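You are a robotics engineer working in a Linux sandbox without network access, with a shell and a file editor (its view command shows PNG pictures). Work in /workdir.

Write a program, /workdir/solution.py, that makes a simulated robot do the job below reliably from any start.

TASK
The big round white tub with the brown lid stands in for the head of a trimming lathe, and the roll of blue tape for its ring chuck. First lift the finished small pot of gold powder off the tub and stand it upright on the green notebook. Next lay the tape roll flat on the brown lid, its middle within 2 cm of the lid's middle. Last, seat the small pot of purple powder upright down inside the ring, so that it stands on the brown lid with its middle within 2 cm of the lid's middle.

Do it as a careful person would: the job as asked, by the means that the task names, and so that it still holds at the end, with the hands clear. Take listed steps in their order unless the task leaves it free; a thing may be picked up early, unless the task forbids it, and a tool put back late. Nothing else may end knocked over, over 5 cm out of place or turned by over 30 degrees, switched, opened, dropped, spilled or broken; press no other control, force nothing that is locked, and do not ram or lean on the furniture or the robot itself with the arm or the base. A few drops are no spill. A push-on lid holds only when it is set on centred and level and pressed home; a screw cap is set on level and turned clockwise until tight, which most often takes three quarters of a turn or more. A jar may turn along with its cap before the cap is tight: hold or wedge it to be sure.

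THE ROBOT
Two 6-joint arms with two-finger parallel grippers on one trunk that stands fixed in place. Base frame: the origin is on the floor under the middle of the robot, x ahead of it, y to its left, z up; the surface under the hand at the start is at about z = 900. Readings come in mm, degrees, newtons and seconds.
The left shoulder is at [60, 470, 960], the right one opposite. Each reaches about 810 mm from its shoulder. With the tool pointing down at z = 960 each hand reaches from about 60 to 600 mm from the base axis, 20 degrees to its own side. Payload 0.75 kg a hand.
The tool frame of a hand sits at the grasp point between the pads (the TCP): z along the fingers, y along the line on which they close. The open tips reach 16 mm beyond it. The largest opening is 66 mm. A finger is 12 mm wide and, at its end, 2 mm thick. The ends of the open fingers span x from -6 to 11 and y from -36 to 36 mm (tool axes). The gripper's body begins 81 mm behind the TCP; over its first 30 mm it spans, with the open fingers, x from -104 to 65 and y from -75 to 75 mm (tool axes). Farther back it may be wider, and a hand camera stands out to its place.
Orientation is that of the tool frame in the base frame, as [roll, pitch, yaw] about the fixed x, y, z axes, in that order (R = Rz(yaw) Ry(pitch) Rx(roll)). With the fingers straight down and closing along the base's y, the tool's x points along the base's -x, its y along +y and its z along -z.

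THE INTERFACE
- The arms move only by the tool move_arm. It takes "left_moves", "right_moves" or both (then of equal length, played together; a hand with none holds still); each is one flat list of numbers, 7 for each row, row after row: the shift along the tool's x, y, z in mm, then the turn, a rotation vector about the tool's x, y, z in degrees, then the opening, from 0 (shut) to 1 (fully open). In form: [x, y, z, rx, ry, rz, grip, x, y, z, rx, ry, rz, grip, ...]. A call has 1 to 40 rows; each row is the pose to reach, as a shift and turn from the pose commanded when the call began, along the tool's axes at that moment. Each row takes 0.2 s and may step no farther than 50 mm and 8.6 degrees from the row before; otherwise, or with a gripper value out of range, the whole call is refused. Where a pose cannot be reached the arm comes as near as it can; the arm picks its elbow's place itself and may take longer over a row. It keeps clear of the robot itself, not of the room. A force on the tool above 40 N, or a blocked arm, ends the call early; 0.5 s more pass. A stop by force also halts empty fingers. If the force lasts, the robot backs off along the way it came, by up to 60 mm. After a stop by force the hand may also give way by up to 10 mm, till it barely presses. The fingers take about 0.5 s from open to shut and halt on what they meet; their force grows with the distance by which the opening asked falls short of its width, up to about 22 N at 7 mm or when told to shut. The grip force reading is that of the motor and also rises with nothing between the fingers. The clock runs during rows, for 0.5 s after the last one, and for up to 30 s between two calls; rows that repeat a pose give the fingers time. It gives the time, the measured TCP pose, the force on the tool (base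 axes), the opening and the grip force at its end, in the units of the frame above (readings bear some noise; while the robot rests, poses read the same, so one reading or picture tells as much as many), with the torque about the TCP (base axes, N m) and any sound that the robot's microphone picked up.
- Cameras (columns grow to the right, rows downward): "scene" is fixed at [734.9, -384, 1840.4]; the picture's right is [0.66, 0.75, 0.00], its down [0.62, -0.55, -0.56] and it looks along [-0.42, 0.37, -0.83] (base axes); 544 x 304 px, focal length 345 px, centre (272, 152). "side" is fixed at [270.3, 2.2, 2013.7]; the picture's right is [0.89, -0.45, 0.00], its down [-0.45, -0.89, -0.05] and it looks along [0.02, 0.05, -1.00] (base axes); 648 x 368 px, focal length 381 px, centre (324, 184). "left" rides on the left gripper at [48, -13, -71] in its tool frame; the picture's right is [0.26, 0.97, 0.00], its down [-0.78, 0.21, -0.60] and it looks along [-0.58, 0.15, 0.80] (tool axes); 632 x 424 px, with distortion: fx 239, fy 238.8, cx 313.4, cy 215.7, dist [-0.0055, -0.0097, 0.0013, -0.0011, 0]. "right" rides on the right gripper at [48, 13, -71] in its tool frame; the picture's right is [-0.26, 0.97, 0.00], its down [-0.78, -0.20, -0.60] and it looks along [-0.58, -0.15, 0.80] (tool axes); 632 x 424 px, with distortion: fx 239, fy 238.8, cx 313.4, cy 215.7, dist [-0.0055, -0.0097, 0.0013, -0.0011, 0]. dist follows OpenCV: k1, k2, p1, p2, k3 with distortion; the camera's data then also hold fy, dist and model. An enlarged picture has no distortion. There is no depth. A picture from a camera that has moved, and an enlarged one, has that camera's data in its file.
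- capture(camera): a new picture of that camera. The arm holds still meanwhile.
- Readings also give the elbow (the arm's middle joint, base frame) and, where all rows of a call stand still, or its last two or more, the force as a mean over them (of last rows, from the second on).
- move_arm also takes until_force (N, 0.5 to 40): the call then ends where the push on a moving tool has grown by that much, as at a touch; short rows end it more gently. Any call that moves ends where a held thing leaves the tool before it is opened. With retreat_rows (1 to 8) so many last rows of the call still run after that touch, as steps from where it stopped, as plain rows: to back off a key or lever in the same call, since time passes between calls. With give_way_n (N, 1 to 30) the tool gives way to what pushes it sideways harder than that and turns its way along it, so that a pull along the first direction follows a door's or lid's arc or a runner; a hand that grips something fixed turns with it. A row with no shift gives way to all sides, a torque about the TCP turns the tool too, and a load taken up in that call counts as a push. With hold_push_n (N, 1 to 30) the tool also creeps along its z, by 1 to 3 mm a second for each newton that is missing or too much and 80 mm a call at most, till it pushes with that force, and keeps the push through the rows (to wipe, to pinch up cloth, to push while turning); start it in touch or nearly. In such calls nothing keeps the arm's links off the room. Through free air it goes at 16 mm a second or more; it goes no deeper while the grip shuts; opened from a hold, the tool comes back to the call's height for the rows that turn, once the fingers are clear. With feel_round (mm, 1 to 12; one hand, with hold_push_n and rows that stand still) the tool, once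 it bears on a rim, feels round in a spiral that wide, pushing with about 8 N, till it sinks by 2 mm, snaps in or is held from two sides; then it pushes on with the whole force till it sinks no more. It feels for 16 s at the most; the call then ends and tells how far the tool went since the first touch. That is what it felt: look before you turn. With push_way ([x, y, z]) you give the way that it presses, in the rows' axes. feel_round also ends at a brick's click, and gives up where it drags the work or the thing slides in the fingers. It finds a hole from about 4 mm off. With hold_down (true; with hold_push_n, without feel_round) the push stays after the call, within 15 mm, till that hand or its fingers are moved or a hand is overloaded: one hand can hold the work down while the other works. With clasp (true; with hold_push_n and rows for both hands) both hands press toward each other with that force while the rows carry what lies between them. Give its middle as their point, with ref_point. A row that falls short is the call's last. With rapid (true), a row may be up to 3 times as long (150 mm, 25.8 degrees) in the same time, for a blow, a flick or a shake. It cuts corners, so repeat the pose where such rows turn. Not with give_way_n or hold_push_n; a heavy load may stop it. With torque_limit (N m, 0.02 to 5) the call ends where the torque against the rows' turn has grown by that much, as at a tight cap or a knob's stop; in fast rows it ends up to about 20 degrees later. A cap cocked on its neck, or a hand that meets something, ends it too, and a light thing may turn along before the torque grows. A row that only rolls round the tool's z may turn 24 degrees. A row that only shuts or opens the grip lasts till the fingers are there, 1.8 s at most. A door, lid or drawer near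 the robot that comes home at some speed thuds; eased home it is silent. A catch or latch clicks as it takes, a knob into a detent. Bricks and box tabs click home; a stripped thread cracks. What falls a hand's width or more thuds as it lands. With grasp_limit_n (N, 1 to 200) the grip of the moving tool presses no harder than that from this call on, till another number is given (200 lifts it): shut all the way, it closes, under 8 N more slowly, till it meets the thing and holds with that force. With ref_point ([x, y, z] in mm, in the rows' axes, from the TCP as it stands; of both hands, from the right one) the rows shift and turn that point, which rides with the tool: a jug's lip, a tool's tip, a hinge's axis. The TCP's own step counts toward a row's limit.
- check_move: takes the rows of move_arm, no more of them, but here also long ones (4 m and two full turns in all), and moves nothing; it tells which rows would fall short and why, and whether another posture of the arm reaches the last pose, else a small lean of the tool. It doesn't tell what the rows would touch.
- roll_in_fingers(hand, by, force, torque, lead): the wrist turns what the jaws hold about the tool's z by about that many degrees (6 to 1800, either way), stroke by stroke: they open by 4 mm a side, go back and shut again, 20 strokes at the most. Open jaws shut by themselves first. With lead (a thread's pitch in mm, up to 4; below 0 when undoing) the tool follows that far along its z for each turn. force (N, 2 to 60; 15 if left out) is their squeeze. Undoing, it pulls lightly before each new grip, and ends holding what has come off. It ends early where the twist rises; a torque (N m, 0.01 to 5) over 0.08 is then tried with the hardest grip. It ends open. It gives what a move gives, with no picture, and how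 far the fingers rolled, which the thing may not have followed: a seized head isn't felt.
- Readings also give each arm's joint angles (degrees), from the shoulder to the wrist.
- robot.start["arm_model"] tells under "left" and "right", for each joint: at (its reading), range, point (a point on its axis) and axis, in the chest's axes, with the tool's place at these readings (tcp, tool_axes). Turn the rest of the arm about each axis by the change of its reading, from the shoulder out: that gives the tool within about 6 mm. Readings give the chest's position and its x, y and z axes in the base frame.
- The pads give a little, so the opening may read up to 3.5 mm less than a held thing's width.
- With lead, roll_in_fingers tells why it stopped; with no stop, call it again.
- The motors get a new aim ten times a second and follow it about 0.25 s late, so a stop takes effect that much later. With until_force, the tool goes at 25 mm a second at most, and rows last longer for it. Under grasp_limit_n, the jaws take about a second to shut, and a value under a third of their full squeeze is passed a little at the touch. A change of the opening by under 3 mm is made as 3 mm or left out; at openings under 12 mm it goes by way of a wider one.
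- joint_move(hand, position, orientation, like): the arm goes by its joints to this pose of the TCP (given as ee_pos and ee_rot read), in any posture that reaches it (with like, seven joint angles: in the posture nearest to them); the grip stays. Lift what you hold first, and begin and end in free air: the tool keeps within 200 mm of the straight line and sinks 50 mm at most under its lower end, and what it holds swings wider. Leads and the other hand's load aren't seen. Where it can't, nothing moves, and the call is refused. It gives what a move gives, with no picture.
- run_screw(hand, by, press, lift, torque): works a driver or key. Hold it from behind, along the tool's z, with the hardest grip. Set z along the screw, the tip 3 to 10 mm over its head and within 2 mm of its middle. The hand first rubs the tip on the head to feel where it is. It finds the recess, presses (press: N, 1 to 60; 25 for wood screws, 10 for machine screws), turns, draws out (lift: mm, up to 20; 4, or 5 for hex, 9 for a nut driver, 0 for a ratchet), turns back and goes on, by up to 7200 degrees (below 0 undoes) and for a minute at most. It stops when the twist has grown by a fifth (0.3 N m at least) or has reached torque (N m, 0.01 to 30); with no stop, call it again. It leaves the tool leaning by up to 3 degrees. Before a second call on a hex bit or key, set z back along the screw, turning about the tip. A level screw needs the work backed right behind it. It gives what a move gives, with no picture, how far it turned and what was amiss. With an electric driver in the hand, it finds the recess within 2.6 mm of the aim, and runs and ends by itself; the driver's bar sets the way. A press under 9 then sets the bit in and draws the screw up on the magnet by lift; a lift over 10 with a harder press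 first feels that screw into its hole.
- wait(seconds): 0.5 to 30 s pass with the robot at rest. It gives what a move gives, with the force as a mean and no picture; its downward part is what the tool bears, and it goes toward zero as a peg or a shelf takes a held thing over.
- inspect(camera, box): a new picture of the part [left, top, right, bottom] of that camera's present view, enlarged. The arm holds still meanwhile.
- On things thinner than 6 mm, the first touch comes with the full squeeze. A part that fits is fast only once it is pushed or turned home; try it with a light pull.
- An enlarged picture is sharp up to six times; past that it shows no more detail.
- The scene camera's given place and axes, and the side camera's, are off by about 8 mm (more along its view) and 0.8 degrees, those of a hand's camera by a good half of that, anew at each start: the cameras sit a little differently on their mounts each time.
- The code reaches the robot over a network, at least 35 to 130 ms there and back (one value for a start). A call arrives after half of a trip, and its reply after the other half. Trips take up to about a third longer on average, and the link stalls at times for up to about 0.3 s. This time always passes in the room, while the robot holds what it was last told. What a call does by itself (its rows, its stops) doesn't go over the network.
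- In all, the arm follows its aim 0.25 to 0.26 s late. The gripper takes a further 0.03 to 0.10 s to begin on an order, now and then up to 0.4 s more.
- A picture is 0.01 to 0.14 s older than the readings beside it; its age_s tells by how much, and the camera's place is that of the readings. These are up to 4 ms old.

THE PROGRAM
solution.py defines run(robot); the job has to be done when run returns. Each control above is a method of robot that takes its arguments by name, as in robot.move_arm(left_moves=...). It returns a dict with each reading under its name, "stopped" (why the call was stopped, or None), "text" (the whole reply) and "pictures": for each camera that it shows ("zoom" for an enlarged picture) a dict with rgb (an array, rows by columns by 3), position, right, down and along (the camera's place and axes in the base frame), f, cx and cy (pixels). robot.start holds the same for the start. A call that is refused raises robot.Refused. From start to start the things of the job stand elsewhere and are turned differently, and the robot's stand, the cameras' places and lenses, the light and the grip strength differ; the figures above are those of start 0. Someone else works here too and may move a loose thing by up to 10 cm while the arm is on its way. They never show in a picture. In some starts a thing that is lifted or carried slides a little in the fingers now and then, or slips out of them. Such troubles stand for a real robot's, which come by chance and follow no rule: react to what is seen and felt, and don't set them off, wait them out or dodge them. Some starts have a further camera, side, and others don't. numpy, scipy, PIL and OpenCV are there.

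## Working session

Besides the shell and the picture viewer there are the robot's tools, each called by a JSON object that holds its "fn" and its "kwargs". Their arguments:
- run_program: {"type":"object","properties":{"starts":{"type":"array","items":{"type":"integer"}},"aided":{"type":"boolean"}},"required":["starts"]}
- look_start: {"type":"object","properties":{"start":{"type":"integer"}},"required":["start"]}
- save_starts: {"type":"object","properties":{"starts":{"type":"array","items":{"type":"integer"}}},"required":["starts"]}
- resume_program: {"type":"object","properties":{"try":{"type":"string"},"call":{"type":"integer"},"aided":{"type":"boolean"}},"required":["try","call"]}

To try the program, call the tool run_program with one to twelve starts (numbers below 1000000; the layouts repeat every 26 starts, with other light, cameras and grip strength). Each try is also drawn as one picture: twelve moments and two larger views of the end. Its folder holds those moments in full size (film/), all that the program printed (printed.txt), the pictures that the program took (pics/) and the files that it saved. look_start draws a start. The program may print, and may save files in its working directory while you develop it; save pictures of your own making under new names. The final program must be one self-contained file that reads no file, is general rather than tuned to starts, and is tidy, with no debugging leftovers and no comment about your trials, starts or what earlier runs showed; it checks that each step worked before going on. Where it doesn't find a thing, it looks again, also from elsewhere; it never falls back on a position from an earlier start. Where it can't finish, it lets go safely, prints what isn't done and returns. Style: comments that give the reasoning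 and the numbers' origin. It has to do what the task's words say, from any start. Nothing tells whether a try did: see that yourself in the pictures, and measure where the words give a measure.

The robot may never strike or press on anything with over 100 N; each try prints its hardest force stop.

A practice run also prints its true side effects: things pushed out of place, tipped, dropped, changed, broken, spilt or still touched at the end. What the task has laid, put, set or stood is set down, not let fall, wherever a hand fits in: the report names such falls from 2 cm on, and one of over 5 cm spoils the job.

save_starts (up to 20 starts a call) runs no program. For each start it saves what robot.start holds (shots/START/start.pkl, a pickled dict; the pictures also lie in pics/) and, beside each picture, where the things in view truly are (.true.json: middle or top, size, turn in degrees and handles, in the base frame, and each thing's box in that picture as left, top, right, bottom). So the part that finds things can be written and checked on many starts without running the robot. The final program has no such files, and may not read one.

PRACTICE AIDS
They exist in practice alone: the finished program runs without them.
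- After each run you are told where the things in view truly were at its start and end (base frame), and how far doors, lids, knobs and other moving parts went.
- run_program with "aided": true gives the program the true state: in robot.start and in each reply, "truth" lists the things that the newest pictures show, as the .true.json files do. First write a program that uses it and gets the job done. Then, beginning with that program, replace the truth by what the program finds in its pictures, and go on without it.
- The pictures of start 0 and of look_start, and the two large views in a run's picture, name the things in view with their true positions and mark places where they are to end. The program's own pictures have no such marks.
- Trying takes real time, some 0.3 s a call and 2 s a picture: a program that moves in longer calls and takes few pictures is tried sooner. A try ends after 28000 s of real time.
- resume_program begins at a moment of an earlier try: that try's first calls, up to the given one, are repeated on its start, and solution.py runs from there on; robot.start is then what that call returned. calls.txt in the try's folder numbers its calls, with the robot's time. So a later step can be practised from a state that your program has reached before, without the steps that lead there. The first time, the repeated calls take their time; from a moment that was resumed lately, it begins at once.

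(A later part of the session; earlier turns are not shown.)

View /tmp/m.png

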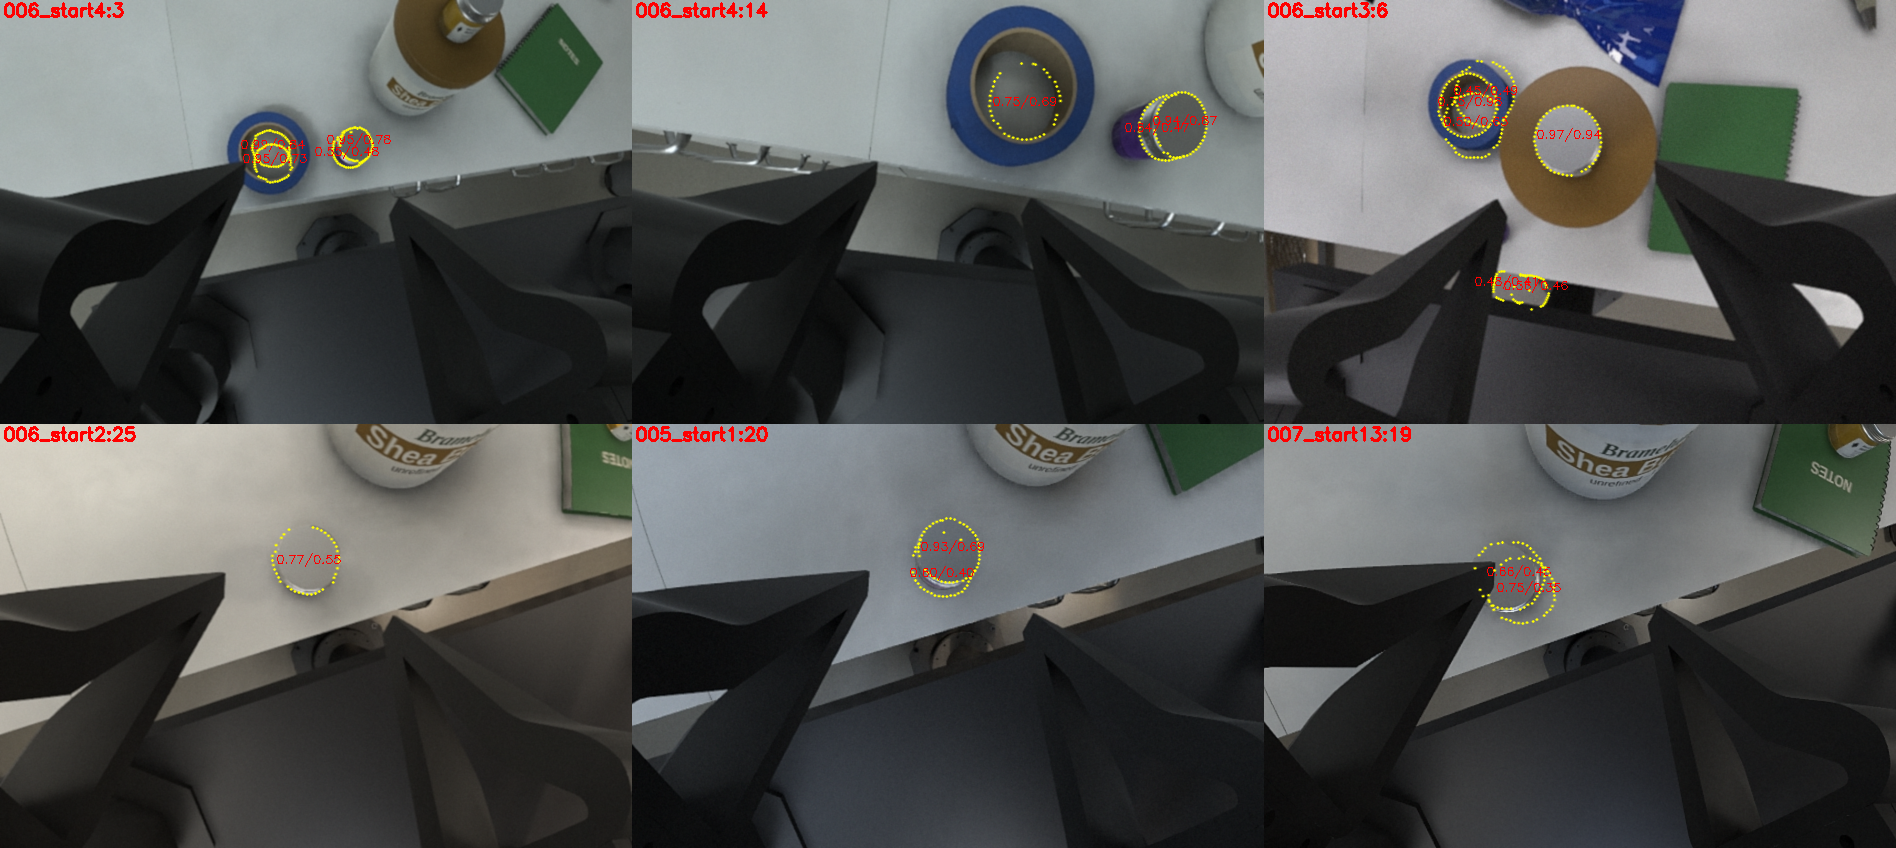

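```bash
cd /workdir/dev; wc -l p1.py p2.py p3.py shim.py; cat p1.py
```

```text
  415 p1.py
  165 p2.py
  375 p3.py
   66 shim.py
 1021 total
import copy
from dataclasses import dataclass, field, replace

import cv2
import numpy as np
from scipy.spatial.transform import Rotation

UP = np.array([0.0, 0.0, 1.0])
TABLE = 900.0                       # height of the bench top, from the task

# Measures of the things. A thing's place is its "foot", the middle of its underside.
KIND = {"ring": "ring", "tub": "tub", "book": "book", "gold": "pot", "purple": "pot"}
TITLE = {"tub": "tub", "book": "notebook", "ring": "tape roll", "gold": "gold pot", "purple": "purple pot"}
HEIGHT = {"tub": 110.0, "book": 13.0, "ring": 25.0, "pot": 43.0}
RADIUS = {"tub": 71.5, "book": 130.0, "ring": 56.0, "pot": 25.5}    # book: half its diagonal
BOOK_HALF = np.array([74.0, 105.0])  # the green cover is an A5 sheet
LID_SKIRT = 11.0                    # the brown lid reaches this far down the tub
RING_BORE = 38.0                    # a 3 inch card core ...
RING_CORE = 41.0                    # ... with a 3 mm wall, outside which the roll is blue
POT_CAP = 11.0                      # height of a pot's silver cap
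POT_RIM = 24.0                      # where the cap's rounded rim shows as an edge from above

# The part of the bench that the hands can work on: middle and radius.
BENCH_MIDDLE = np.array([380.0, 0.0, TABLE])
BENCH_RADIUS = 560.0
BENCH_DEPTH = 660.0

# How much of an outline has to be found (of a cap: how round its edges are) to believe in a
# thing: anywhere, and where it's expected. Look-alikes on the bench stay under the first number.
LEAST_MERIT = {"tub": (0.35, 0.12), "book": (0.35, 0.12), "ring": (0.35, 0.12), "pot": (0.55, 0.45)}
# Variances of a hand's tilt (degrees, about x and y) and height (mm): what each picture adds, and
# what each mm of travel adds, since the readings' errors change with posture.
FIRST_DOUBT = np.diag([4.0, 4.0, 10.0]) ** 2
JITTER = np.diag([0.2, 0.2, 0.7]) ** 2
DRIFT = np.diag([0.6, 0.6, 2.5]) ** 2 / 100.0


def unit(v):
    return v / np.maximum(np.linalg.norm(v, axis=-1, keepdims=True), 1e-9)


def turn(degrees):
    """The matrix of a rotation vector."""
    return Rotation.from_rotvec(np.radians(degrees)).as_matrix()


def turn_of(matrix):
    """The rotation vector of a matrix."""
    return np.degrees(Rotation.from_matrix(matrix).as_rotvec())


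def apart(a, b):
    """Distance between points as seen from above."""
    return np.linalg.norm((a - b)[..., :2], axis=-1)


def ramp(x, low, high):
    return np.clip((x - low) / (high - low), 0.0, 1.0)


def compass(count):
    """Level unit vectors all round."""
    angle = np.linspace(0.0, 2 * np.pi, count, endpoint=False)
    return np.stack([np.cos(angle), np.sin(angle), 0 * angle], axis=1)


@dataclass
class Thing:
    name: str
    foot: np.ndarray
    axes: np.ndarray = field(default_factory=lambda: np.eye(3))
    held: bool = False
    error: float = 10.0             # how far off the sighting of it may be

    @property
    def kind(self):
        return KIND[self.name]

    @property
    def top(self):
        return self.foot + HEIGHT[self.kind] * self.axes[:, 2]

    def place(self, points):
        """Points of the thing, from its own frame to the base frame."""
        return self.foot + points @ self.axes.T

    def margin(self, point):
        """How far a point lies within the thing's outline, seen from above."""
        if self.kind == "book":
            return np.min(BOOK_HALF - np.abs((point - self.foot) @ self.axes)[..., :2], axis=-1)
        return RADIUS[self.kind] - apart(point, self.foot)

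    def outline(self, eye):
        """Points on the edges that show from `eye`, and the way outward at each (own frame)."""
        height = HEIGHT[self.kind]
        if self.kind == "book":
            out = np.repeat(compass(4), 24, axis=0)
            along = np.tile(np.linspace(-0.88, 0.88, 24), 4)[:, None] * np.cross(UP, out)
            return (out + along) * [*BOOK_HALF, 0] + height * UP, out
        out = compass(96)
        if self.kind == "pot":
            return POT_RIM * out + height * UP, out
        # Where the coloured wall faces the eye, the colour ends at the wall's lower edge.
        facing = out @ ((eye - self.foot) @ self.axes) > RADIUS[self.kind]
        wall = LID_SKIRT if self.kind == "tub" else height
        points = RADIUS[self.kind] * out + (height - wall * facing)[:, None] * UP
        if self.kind == "ring":
            return np.vstack([points, RING_CORE * out[::2] + height * UP]), np.vstack([out, -out[::2]])
        return points, out


class View:
    """A picture, split by colour, with the camera that took it."""

    def __init__(self, picture):
        self.eye = np.array(picture["position"], float)
        self.axes = Rotation.from_matrix(
            np.array([picture["right"], picture["down"], picture["along"]], float).T).as_matrix()
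        self.focal = np.array([picture["f"], picture.get("fy", picture["f"])])
        self.centre = np.array([picture["cx"], picture["cy"]]) - 0.5    # pixel middles are whole numbers
        self.dist = np.array(picture.get("dist", np.zeros(5)), float)
        # Corrections to the camera's pose are a tilt about this point and a change of height;
        # `doubt` is their covariance. A fixed camera is good to 0.8 degrees and 8 mm or more.
        self.pivot = self.eye
        self.doubt = np.diag([1.0, 1.0, 14.0]) ** 2

        # The white bench is the brightest colourless surface; dividing by it removes the
        # camera's brightness and colour cast.
        raw = np.asarray(picture["rgb"], np.float32)
        total = raw.sum(axis=2)
        plain = np.ptp(raw, axis=2) < 0.08 * total + 1
        bright = plain & (total >= 0.7 * np.percentile(total[plain], 98))
        self.rgb = cv2.GaussianBlur(raw / np.maximum(np.median(raw[bright], axis=0), 1), (0, 0), 0.8)
        r, g, b = cv2.split(self.rgb)
        self.light = self.rgb.max(axis=2)
        # Differences of channels stay linear across a blurred edge, so they locate it ...
        self.contrast = {"tub": r - b, "ring": b - r, "book": 1.5 * g - 0.75 * (r + b)}
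        # ... and shares of the total do not change in shade, so they tell what a pixel shows.
        # Each ramp lies at a quarter to a half of the colour's own value, which allows for
        # glare. The 0.2 keeps the grain of dark pixels from looking coloured.
        r, g, b = cv2.split(self.rgb / (self.rgb.sum(axis=2, keepdims=True) + 0.2))
        self.colour = {"tub": ramp(np.minimum(r - g, g - b), 0.015, 0.04),
                       "ring": ramp(np.minimum((b - g) / 2, g - r + 0.01), 0.02, 0.045),
                       "book": ramp(g - np.maximum(r, b), 0.03, 0.06),
                       "purple": ramp(np.minimum(r - g, (b - g) / 2), 0.012, 0.03)}
        spread = np.maximum(np.maximum(r, g), b) - np.minimum(np.minimum(r, g), b)
        self.grey = ramp(self.light, 0.25, 0.35) * (1 - ramp(spread, 0.035, 0.06))
        self.bare = ramp(self.light, 0.45, 0.6) * self.grey
        self.open = np.ones_like(self.light)        # 0 where a held thing blocks the view

    def project(self, points):
        """Pixels of base-frame points; what is behind or far beside the lens falls outside."""
        local = (points - self.eye) @ self.axes
        depth = np.maximum(local[..., 2], 1e-3)
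        x, y = np.clip(local[..., 0] / depth, -9, 9), np.clip(local[..., 1] / depth, -9, 9)
        k1, k2, p1, p2, k3 = self.dist
        r2 = np.minimum(x * x + y * y, 3.5)         # the picture's corners lie at about 3
        gain = 1 + r2 * (k1 + r2 * (k2 + r2 * k3))
        return self.centre + self.focal * np.stack(
            [x * gain + 2 * p1 * x * y + p2 * (r2 + 2 * x * x),
             y * gain + p1 * (r2 + 2 * y * y) + 2 * p2 * x * y], axis=-1)

    def normals(self, points, tangents, outward):
        """Pixels of points on an edge, and the edge's outward normals in the picture."""
        pixels = self.project(points)
        across = unit(self.project(points + tangents) - pixels)[:, ::-1] * [1, -1]
        sign = np.sum((self.project(points + outward) - pixels) * across, axis=1, keepdims=True)
        return pixels, np.where(sign < 0, -across, across)

    def corrected(self, change):
        """The same picture, its camera tilted about x and y and raised by `change`."""
        view, tilt = copy.copy(self), turn([change[0], change[1], 0.0])
        view.pivot = self.pivot + change[2] * UP
        view.eye = view.pivot + tilt @ (self.eye - self.pivot)
        view.axes = tilt @ self.axes
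        return view

    def error(self, thing):
        """How far off a thing's place may come out: the hand's own place is read to a centimetre,
        and its heading, which one picture can't tell, to 6 degrees."""
        return 10.0 + 0.1 * apart(thing.foot, self.pivot)

    def silhouette(self, thing, radius, low, high):
        """Mask of a cylinder about the thing's axis."""
        rim = radius * compass(32)
        pixels = self.project(thing.place(np.vstack([rim + low * UP, rim + high * UP])))
        mask = np.zeros_like(self.light)
        cv2.fillConvexPoly(mask, cv2.convexHull(np.round(pixels).astype(np.int32)), 1.0)
        return mask

    def plan(self, middle, half, step):
        """A level square grid about `middle` (rows along y), and its pixels."""
        ticks = step * np.arange(-int(half / step), int(half / step) + 1)
        grid = middle + np.stack([*np.meshgrid(ticks, ticks), np.zeros((len(ticks),) * 2)], axis=-1)
        return grid, self.project(grid)


def sample(image, pixels, outside=0.0):
    """The image's values at an array (rows, columns, 2) of pixels."""
    return cv2.remap(image, pixels.astype(np.float32), None, cv2.INTER_LINEAR,
                     borderMode=cv2.BORDER_CONSTANT, borderValue=(outside,) * 4)


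def steepest(image, pixels, normals, reach, either_way=False):
    """Along each normal, the place within `reach` pixels where the image falls most over two
    pixels, and that fall. Of like edges the nearer one wins."""
    ticks = np.arange(-reach - 1, reach + 1.01, 0.25)
    profile = sample(image, pixels[:, None] + ticks[:, None] * normals[:, None], np.nan)
    fall = np.nan_to_num(profile[:, :-8] - profile[:, 8:])
    if either_way:
        fall = np.sqrt(np.mean(fall ** 2, axis=2))
    ticks = ticks[4:-4]
    best = np.argmax(fall * (1 - 0.3 * (ticks / reach) ** 2), axis=1)
    within = (best > 0) & (best < len(ticks) - 1)
    return pixels + ticks[best, None] * normals, fall[np.arange(len(best)), best] * within


@dataclass
class Trace:
    """Edges found for a thing: points of its outline, the pixels that show them, normals."""
    thing: Thing
    points: np.ndarray
    pixels: np.ndarray
    normals: np.ndarray
    share: float            # part of the outline that was found, less the part that is belied


def trace(view, thing, reach):
    points, out = thing.outline(view.eye)
    out = out @ thing.axes.T
    pixels, normals = view.normals(thing.place(points), np.cross(thing.axes[:, 2], out), out)
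    if thing.kind == "pot":
        # The mirror-like cap may be lighter or darker than what is behind it.
        edges, fall = steepest(view.rgb, pixels, normals, reach, either_way=True)
        good = fall > 0.012
        face = view.project(thing.top + np.multiply.outer([7, 13, 19], compass(16)) @ thing.axes.T)
        belied = 1 - sample(view.grey * (1 if thing.held else view.open), face).mean()
    else:
        edges, fall = steepest(view.contrast[thing.kind], pixels, normals, reach)
        inner, outer = (edges - 2.5 * normals)[None], (edges + 2.5 * normals)[None]
        colour = view.colour[thing.kind]
        good = (fall > 0.04) & (sample(colour, inner)[0] > 0.4)
        if not thing.held:
            good &= sample(view.open, outer)[0] > 0.5
        if thing.kind == "tub":         # the ring lies on the lid, so their border is the ring's edge
            good &= sample(view.colour["ring"], outer)[0] < 0.4
        # An edge against something black may be a finger's edge, not the thing's.
        good &= sample(view.light, (edges + 3 * normals)[None])[0] > 0.25
        # Bare bench within the outline may be a pot in front; the colour going on outside has no such excuse.
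        belied = (np.mean(sample(view.bare * view.open, (pixels - (reach + 1) * normals)[None]) > 0.7)
                  + 2 * np.mean(sample(colour * view.open, (pixels + (reach + 2) * normals)[None]) > 0.7))
    return Trace(thing, points[good], edges[good], normals[good], good.mean() - belied)


def freedom(thing):
    """How far a fit may shift (mm) and turn (degrees) a thing. A standing thing's height and
    level are given by what it stands on; a held one's are not."""
    if thing.held:
        tilt = 10.0 if thing.kind == "ring" else 0.01
        return np.array([30, 30, 30, tilt, tilt, 0.01])
    return np.array([60, 60, 0.01, 0.01, 0.01, 20.0 if thing.kind == "book" else 0.01])


def adjust(view, traces, change, scale=1.0):
    """Fit the camera's tilt and height and the things' places to traced edges (Gauss-Newton).

    The things' sizes and the heights they stand at are known, so their apparent sizes and shapes
    tell how the camera really hangs. Starts from the camera correction `change`; misses well
    over `scale` pixels count little. Returns the correction, its covariance and the things.
    """
    size = 3 + 6 * len(traces)
    prior = np.diag(np.concatenate([np.zeros(3)] + [freedom(t.thing) ** -2.0 for t in traces]))
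    prior[:3, :3] = np.linalg.inv(view.doubt)
    x = np.concatenate([change, np.zeros(size - 3)])

    def things():
        return [replace(t.thing, foot=t.thing.foot + d[:3], axes=turn(d[3:]) @ t.thing.axes)
                for t, d in zip(traces, x[3:].reshape(-1, 6))]

    for step in range(8):
        camera = view.corrected(x[:3])
        normal, right = prior.copy(), -prior @ x
        for k, (t, thing) in enumerate(zip(traces, things())):
            points = thing.place(t.points)
            across = np.sum(camera.project(points + 0.1 * np.eye(4, 3)[:, None]) * t.normals, axis=2)
            miss = across[3] - np.sum(t.pixels * t.normals, axis=1)
            slope = (across[:3] - across[3]).T / 0.1
            rows = np.zeros((len(points), size))
            rows[:, :2] = -np.radians(np.cross(points - camera.pivot, slope))[:, :2]
            rows[:, 2] = -slope[:, 2]
            rows[:, 3 + 6 * k:9 + 6 * k] = np.hstack([slope, np.radians(np.cross(points - thing.foot, slope))])
            # Neighbouring edge points err alike, so each counts as if good to 1.5 pixels only;
            # those of a cap, whose rim shows as several close lines, to 4.
            weight = np.full(len(points), (4.0 if thing.kind == "pot" else 1.5) ** -2)
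            weight /= 1 + (miss / (scale * max(1.0, 8.0 / 2 ** step))) ** 2
            normal += rows.T @ (weight[:, None] * rows)
            right -= rows.T @ (weight * miss)
        x = x + np.linalg.solve(normal, right)
    return x[:3], np.linalg.inv(normal)[:3, :3], things()


def refine(view, thing, change):
    """Pull a rough guess onto the picture's edges. Returns the last trace, and how many standard
    deviations the camera had to give way for it."""
    pixel = np.linalg.norm(thing.top - view.eye) / view.focal[0]        # mm that a pixel spans there
    reaches = (3.0, 2.0) if thing.kind == "pot" else (max(4.0, 9 / pixel), max(3.0, 4 / pixel), 2.5)
    for reach in reaches:
        found = trace(view.corrected(change), thing, reach)
        change, _, (thing,) = adjust(view, [found], change, reach / 3)
    return trace(view.corrected(change), thing, 1.5), float(np.sqrt(change @ np.linalg.solve(view.doubt, change)))


def peaks(score, grid, count, gap):
    """The best few places in a map of scores, at least `gap` mm apart, as indices."""
    score, found = score.copy(), []
    for _ in range(count):
        best = np.unravel_index(np.argmax(score), score.shape)
        if score[best] <= 0:
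            break
        found.append(best)
        score[np.linalg.norm(grid - grid[best], axis=2) < gap] = 0
    return found


def correlate(image, kernel):
    return cv2.filter2D(image, -1, kernel.astype(np.float32), borderType=cv2.BORDER_CONSTANT)


def guess_by_colour(view, name, middle, radius):
    """Likely places of the tub, the ring or the book, with their foot within `radius` of `middle`:
    the picture is laid flat at the height of the thing's top and matched with its shape."""
    step, size = 3.0, RADIUS[name] + 25
    grid, pixels = view.plan(middle + HEIGHT[name] * UP, radius + size, step)
    colour = sample(view.colour[name] * view.open, pixels)
    evidence = colour - 0.7 * sample(view.bare * view.open, pixels)     # black and hidden parts count 0
    offsets = view.plan(np.zeros(3), size, step)[0]
    if name == "book":
        yaws = [turn([0, 0, yaw]) for yaw in range(0, 180, 10)]
        depths = [np.min(BOOK_HALF - np.abs(offsets @ yaw)[..., :2], axis=2) for yaw in yaws]
    else:
        yaws, depths = [np.eye(3)], [RADIUS[name] - np.linalg.norm(offsets, axis=2)]
    scores = []
    for depth in depths:
        # Only the outer 16 mm count for round things: the ring's wall, or what it leaves of the lid.
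        body = (depth > 0) & ((depth < 16) | (name == "book"))
        beside = (depth < -8) & (depth > -24)
        if name == "ring":
            beside |= depth > 24
        scores.append(correlate(evidence, body / body.sum()) - correlate(colour, beside / beside.sum()))
    score = (np.max(scores, axis=0) - 0.08) * (apart(grid, middle) <= radius)
    return [(Thing(name, grid[at] - HEIGHT[name] * UP, yaws[np.argmax([s[at] for s in scores])]), 0.0, 1.0)
            for at in peaks(score * (grid[..., 0] < BENCH_DEPTH), grid, 3, 25.0)]


def guess_by_rim(view, name, middle, radius, rise):
    """Likely places of a pot. Its silver cap can be as light as the bench, so what is matched is
    the direction of even faint edges, which all round a cap point to its middle. The cap may lie
    up to `rise` mm higher or lower than thought; returns (pot, rise found, roundness)."""
    top = middle + HEIGHT["pot"] * UP
    drop = view.eye[2] - top[2]
    if drop < 30:
        return []
    step = max(np.linalg.norm(top - view.eye) / view.focal[0], 0.55, radius / 250)
    grid, pixels = view.plan(top, radius + 1.4 * POT_RIM, step)
    flat = cv2.GaussianBlur(sample(view.rgb, pixels, np.nan), (0, 0), 0.7)
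    gx, gy = (np.nan_to_num(cv2.Sobel(flat, -1, *order, scale=1 / 8)) for order in ((1, 0), (0, 1)))
    # Doubling the angle makes light-to-dark and dark-to-light alike. Edges saturate from a
    # slope of about 0.6 % of white a pixel, just above the grain.
    strength = np.mean(gx * gx + gy * gy, axis=2) + 0.006 ** 2
    cos2, sin2 = np.mean(gx * gx - gy * gy, axis=2) / strength, np.mean(2 * gx * gy, axis=2) / strength
    offsets = view.plan(np.zeros(3), 1.4 * POT_RIM, step)[0]
    reach, angle = np.linalg.norm(offsets, axis=2), 2 * np.arctan2(offsets[..., 1], offsets[..., 0])
    spread = np.clip(rise / drop, 0.0, 0.25)
    scales = 1 + np.linspace(-spread, spread, 2 * int(np.ceil(spread * POT_RIM / step)) + 1)
    scores = []
    for scale in scales:
        ring = np.exp(-0.5 * ((reach - scale * POT_RIM) / (0.8 * step)) ** 2)
        ring /= ring.sum()
        scores.append(correlate(cos2, ring * np.cos(angle)) + correlate(sin2, ring * np.sin(angle)))
    score = (np.max(scores, axis=0) - 0.2) * (apart(grid, middle) <= radius)
    found = []
    for at in peaks(score * (grid[..., 0] < BENCH_DEPTH), grid, 4, 15.0):
        # A cap that looks too large is nearer along the same line of sight.
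        cap = view.eye + (grid[at] - view.eye) / scales[np.argmax([s[at] for s in scores])]
        found.append((Thing(name, np.array([*cap[:2], middle[2]])), cap[2] - top[2], score[at] + 0.2))
    return found


def glass_area(view, pot, colour):
    """Square mm of a colour that show where this pot's glass should be."""
    glass = view.silhouette(pot, RADIUS["pot"] + 2, 0.0, HEIGHT["pot"] - POT_CAP)
    return float(np.sum(glass * view.colour[colour]) * (np.linalg.norm(pot.foot - view.eye) / view.focal[0]) ** 2)


def search(view, name, middle, radius, known=None):
    """Candidates for a thing with its foot level with `middle` and within `radius` of it,
    the best first, as (merit, trace)."""
    held = bool(known and known.held)
    if KIND[name] == "pot":
        rise = 14.0 if held else 3.0 + 2.5 * np.sqrt(view.doubt[2, 2]) + np.radians(
            2 * np.sqrt(view.doubt[0, 0] + view.doubt[1, 1])) * apart(middle, view.pivot)
        guesses = guess_by_rim(view, name, middle, radius, rise)
    else:
        # A thing that is mostly hidden matches its shape badly, but may still be traced from its last place.
        guesses = guess_by_colour(view, name, middle, radius) + ([(known, 0.0, 1.0)] if known else [])
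    found = []
    for thing, rise, roundness in guesses:
        if held:
            thing, rise = replace(known, foot=thing.foot + rise * UP), 0.0
        result, strain = refine(view, thing, np.array([0.0, 0.0, -rise]))
        merit = min(roundness, result.share)
        result.dbg = (roundness, strain)
        if strain < 4.0:
            found.append((merit, result))
    return sorted(found, key=lambda entry: -entry[0])
```

```bash
cd /workdir/dev; cat p2.py; cat shim.py; cat build.sh; cat ed.py
```

```text
# ---------------------------------------------------------------------------------------------
# The arms

FULL_OPENING = 66.0
JOINTS = [0, 1, 3, 4, 5, 6]         # the third of the seven readings is no joint
# Half the play that friction gives each joint (degrees): a command moves twice this far before
# a joint that turns round follows it.
PLAY = np.array([0.1, 0.85, 0.28, 0.05, 0.05, 0.05])
# The outline that an open finger's end shows to the hand's camera (tool axes, the +y finger).
FINGER = np.array([[9.4, 46.7, -4.0], [6.8, 33.4, 16.0], [-3.2, 33.0, 15.0], [-10.2, 35.0, -4.0]])


class Setback(Exception):
    """The present step can't go on as planned; the job takes stock and tries again."""


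def tool_axes(heading, lean, roll=180.0):
    """The fingers point down, leaning towards `heading`. Rolled by half a turn, the hand has its
    camera on top, from where it looks almost straight down on the grasp point."""
    return turn(heading * UP) @ turn([0, -lean, 0]) @ np.diag([-1.0, 1.0, -1.0]) @ turn(roll * UP)


class Arm:
    """One arm, with what the pictures have shown about the errors of its readings."""

    def __init__(self, robot, side):
        self.robot, self.side = robot, side
        self.sign = 1.0 if side == "left" else -1.0
        self.model = robot.start["arm_model"][side]
        self.shoulder = np.add(robot.start["chest position"], self.model["point"][1])
        self.read(robot.start)
        self.grip = 1.0
        self.sense = np.zeros(6)            # the way that each joint turned last
        self.load = None                    # the held thing, in the tool's frame
        self.width = 0.0                    # the opening with which it was taken
        # The true tool is the read one, turned by `twist` and raised by `rise`.
        self.twist, self.rise = np.eye(3), 0.0
        self.doubt = FIRST_DOUBT
        self.first_view = View(robot.start["pictures"][side])
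        self.mount = (self.first_view.eye - self.read_position) @ self.read_axes
        self.mount_axes = self.read_axes.T @ self.first_view.axes
        self.lens = self.mount              # where the camera really sits on the hand

    def read(self, reply):
        self.read_position = np.array(reply[self.side + "_ee_pos"], float)
        self.read_axes = Rotation.from_euler("xyz", reply[self.side + "_ee_rot"], degrees=True).as_matrix()
        self.joints = np.array(reply[self.side + "_joint angles"], float)[JOINTS]
        self.opening = reply[self.side + "_opening"]

    @property
    def position(self):
        return self.read_position + self.rise * UP

    @property
    def axes(self):
        return self.read_axes @ self.twist

    @property
    def carried(self):
        """The held thing in the base frame."""
        return replace(self.load, foot=self.position + self.axes @ self.load.foot, axes=self.axes @ self.load.axes)

    def carry(self, thing):
        self.load = replace(thing, foot=(thing.foot - self.position) @ self.axes,
                            axes=self.axes.T @ thing.axes, held=True)

    def heading(self, point, swing):
        """The direction from the shoulder to a point, turned outward by `swing`."""
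        return np.degrees(np.arctan2(*(point - self.shoulder)[1::-1])) + self.sign * swing

    def view(self):
        """A new picture, with the best estimate of where the camera was."""
        view = View(self.robot.capture(camera=self.side)["pictures"][self.side])
        # The joints creep a little after a move; the picture's data tell the present reading.
        self.read_axes = view.axes @ self.mount_axes.T
        self.read_position = view.eye - self.read_axes @ self.mount
        view.eye, view.axes = self.position + self.axes @ self.lens, self.axes @ self.mount_axes
        view.pivot, view.doubt = self.position, self.doubt + JITTER
        return view

    def learn(self, change, doubt):
        self.twist = self.read_axes.T @ turn([*change[:2], 0.0]) @ self.axes
        self.rise += change[2]
        self.doubt = doubt

    def find_lens(self):
        """The camera sits up to a centimetre off its nominal place, more than the fingers have to
        spare round a pot. Find the shift that lays their outline on the dark fingers."""
        view = self.view()
        view.eye, view.axes = self.mount, self.mount_axes
        # Only the fingers are dark in two pictures from different places.
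        light = np.minimum(np.maximum(view.light, self.first_view.light), 0.8)
        points, normals = [], []
        for side in (-1, 1):
            corners = FINGER * [1, side, 1]
            for start, end, count in zip(corners, corners[1:], (10, 4, 10)):
                points.append(start + np.linspace(0.15, 0.85, count)[:, None] * (end - start))
                along = unit(np.diff(view.project(np.array([start, end])), axis=0))
                normals.append(np.repeat(along[:, ::-1] * [-side, side], count, axis=0))
        points, normals, shift = np.vstack(points), np.vstack(normals), np.zeros(3)
        for step, count, gap in ((1.0, 14, 3.0), (0.25, 8, 1.0)):
            shifts = shift + step * (np.indices((2 * count + 1,) * 3).reshape(3, -1).T - count)
            pixels = view.project(points - shifts[:, None])
            score = np.sum(sample(light, pixels + gap * normals) - sample(light, pixels - gap * normals), axis=1)
            shift = shifts[np.argmax(score)]
        self.lens = self.mount + shift

    def jacobian(self):
        """The tool's shift (mm) and turn (degrees) for one degree of each joint."""
        spin, shift, axes, points = np.eye(3), np.zeros(3), [], []
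        for joint, angle in zip(JOINTS, self.joints):
            axis, point = np.array(self.model["axis"][joint]), np.array(self.model["point"][joint])
            axes.append(spin @ axis)
            points.append(spin @ point + shift)
            own = turn(axis * (angle - self.model["at"][joint]))
            spin, shift = spin @ own, points[-1] - spin @ own @ point
        tcp = spin @ self.model["tcp"] + shift
        return np.hstack([np.radians(np.cross(axes, tcp - np.array(points))), axes]).T

    def play(self, moves, **options):
        """Run rows of shift and turn (base axes). Returns why they were stopped, if they were."""
        rows = np.column_stack([moves[:, :3] @ self.read_axes, moves[:, 3:] @ self.read_axes,
                                np.full(len(moves), self.grip)])
        position, joints = self.read_position, self.joints
        reply = self.robot.move_arm(**{self.side + "_moves": rows.ravel().tolist()}, **options)
        self.read(reply)
        self.sense = np.where(abs(self.joints - joints) > 0.15, np.sign(self.joints - joints), self.sense)
        self.doubt = self.doubt + DRIFT * np.linalg.norm(self.read_position - position)
        if reply["stopped"]:
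            self.sense = np.zeros(6)        # a stop sets the command to the measured pose
        if self.load and self.opening < 0.4 * self.width:
            raise Setback(f"the {TITLE[self.load.name]} has slipped out of the fingers")
        return reply["stopped"]

    def step(self, position, axes, pace=25.0, **options):
        """One straight move, eased in and out, at `pace` mm a row on average. Its first row takes up
        the play of the joints that have to turn round, its last lets them catch up."""
        way = np.concatenate([position - self.position, turn_of(axes @ self.axes.T)])
        jacobian = self.jacobian()
        need = np.linalg.lstsq(jacobian, way, rcond=1e-3)[0]
        sense = np.where(abs(need) > 0.08, np.sign(need), self.sense)
        slack = jacobian @ (PLAY * (sense - self.sense))
        self.sense = sense
        # The easing's peak is 1.57 times its mean, which keeps rows under 50 mm and 8.6 degrees.
        count = int(np.ceil(max(np.linalg.norm(way[:3]) / pace, np.linalg.norm(way[3:]) / 5.0, 1)))
        parts = 0.5 - 0.5 * np.cos(np.pi * np.minimum(np.arange(count + 2) / count, 1))
        return self.play(slack + np.outer(parts, way), **options)

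    def go(self, position, axes, within=8.0):
        """Move through free air until the tool is read within so many mm of its aim."""
        for _ in range(7):
            if (np.linalg.norm(position - self.position) < within
                    and np.linalg.norm(turn_of(axes @ self.axes.T)) < max(within, 2.0)):
                return
            stopped = self.step(position, axes)
            if stopped:
                raise Setback(f"the {self.side} arm was {stopped}")
        if np.linalg.norm(position - self.position) > within + 5.0:
            raise Setback(f"the {self.side} arm doesn't get to its aim")

    def set_opening(self, opening):
        self.grip = opening / FULL_OPENING
        self.play(np.zeros((2, 6)))


# ======================= DEV SHIM (not in the final program) =======================
import pickle as _pk, traceback as _tb
np.set_printoptions(precision=1, suppress=True, linewidth=220)
_LOG = []; _TXT = []
import builtins as _bi
def print(*a):
    t = ' '.join(str(x) for x in a); _TXT.append(t)
    if _VERBOSE or not t.startswith(('[', '   ')) or 'STOPPED' in t: _bi.print(t[:300] if 'Traceback' not in t else t)
_VERBOSE = False
class _Rec:
    def __init__(s, r): s._r = r; s.start = r.start; s.Refused = r.Refused; s.n = 0; s.clock = 0; s.truth = r.start.get('truth'); s.npic = 0
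    def __getattr__(s, k):
        f = getattr(s._r, k)
        def g(**kw):
            r = f(**kw); s.n += 1; s.clock = r.get('clock', s.clock); s.truth = r.get('truth') or s.truth
            e = {a: b for a, b in r.items() if a != 'pictures'}
            e['pictures'] = {c: {**p, 'rgb': cv2.imencode('.png', p['rgb'])[1]} for c, p in (r.get('pictures') or {}).items()}
            s.npic += k == 'capture'
            _LOG.append((k, kw, e))
            if r.get('stopped'): print(f'   [{s.n}] STOPPED', r['stopped'])
            return r
        return g
def _true(T):
    o = {}
    for t in T or []:
        n = {'notebook': 'book', 'masking tape': 'ring', 'shea butter tub': 'tub', 'small mica jar': 'pot'}.get(t['name'])
        if n: o.setdefault(n, []).append((np.array([*t['centre'][:2], t['foot_top_z'][0]]), t.get('tilt', 0)))
    return o
_look, _go, _ch, _fl, _so = Job.look, Arm.go, Job.choose_hold, Arm.find_lens, Arm.set_opening
_HOOK = None
def look(s, arm):
    r = s.robot; seen = _look(s, arm); T = _true(r.truth)
    txt = ''
    for n in KIND:
        if n in seen:
            t = arm.carried if arm.load and arm.load.name == n else s.things[n]
            txt += f' {n}{"*" if t.held else ""}'
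            c = T.get(KIND[n])
            if c:
                f, tilt = min(c, key=lambda e: np.linalg.norm(e[0] - t.foot)); d = t.foot - f
                txt += f'({d[0]:.0f},{d[1]:.0f}' + (f',{d[2]:.0f};t{tilt:.0f})' if t.held or abs(d[2]) > 2 or tilt > 2 else ')')
            else: txt += f'[{t.foot[0]:.0f},{t.foot[1]:.0f},{t.foot[2]:.0f}]'
    print(f'[{r.n}|p{r.npic}] {r.clock:.0f}s look {arm.side[0]} {arm.position} tw{turn_of(arm.twist)} rise {arm.rise:.1f} sd{np.sqrt(np.diag(arm.doubt))}' + txt
          + (f' load{arm.load.foot} tilt {np.degrees(np.arccos(min(1, arm.carried.axes[2, 2]))):.1f} w{arm.opening}' if arm.load else ''))
    if _HOOK: _HOOK(s, arm, seen)
    return seen
def go(s, p, R, within=8.0):
    n = s.robot.n
    try: _go(s, p, R, within)
    finally:
        if s.robot.n - n > 3: print(f'   [{s.robot.n}] go {s.side[0]} {p} n={s.robot.n - n} err{s.position - p} rot{turn_of(R @ s.axes.T)} q{s.joints}')
def ch(s, name):
    h, sw = _ch(s, name); print(f'   plan {name}: {h.arm.side} {h.grasp} lean {h.lean} swing {sw}'); return h, sw
def fl(s): _fl(s); print('   lens', s.side, s.lens - s.mount)
def so(s, o): _so(s, o); print(f'   [{s.robot.n}] grip {o:.0f} -> {s.opening} at {s.position}')
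Job.look, Arm.go, Job.choose_hold, Arm.find_lens, Arm.set_opening = look, go, ch, fl, so
_run = run
def run(robot):
    r = _Rec(robot)
    try: _run(r)
    except Exception: print(_tb.format_exc())
    finally:
        print('calls', r.n, 'pics', r.npic, 'clock', r.clock)
        if not getattr(robot, '_replay', False): _pk.dump(dict(start=robot.start, log=_LOG), open('log.pkl', 'wb')); open('trace.txt', 'w').write('\n'.join(_TXT) + '\n')
cd /workdir
cat dev/p1.py dev/p2.py dev/p3.py > dev/core.py
if [ "$1" = final ]; then cp dev/core.py solution.py; else cat dev/core.py dev/shim.py > solution.py; fi
cat dev/core.py dev/shim.py > dev/devsol.py
python3 -m pyflakes dev/core.py 2>/dev/null; python3 -c "import ast;ast.parse(open('solution.py').read())"
def sub(f,a,b):
    f='/workdir/dev/'+f; s=open(f).read(); assert s.count(a)==1,(a,s.count(a)); open(f,'w').write(s.replace(a,b))
def between(f,a,b,new):
    f='/workdir/dev/'+f; s=open(f).read(); i=s.index(a); j=s.index(b,i) if b else len(s); open(f,'w').write(s[:i]+new+s[j:])
```

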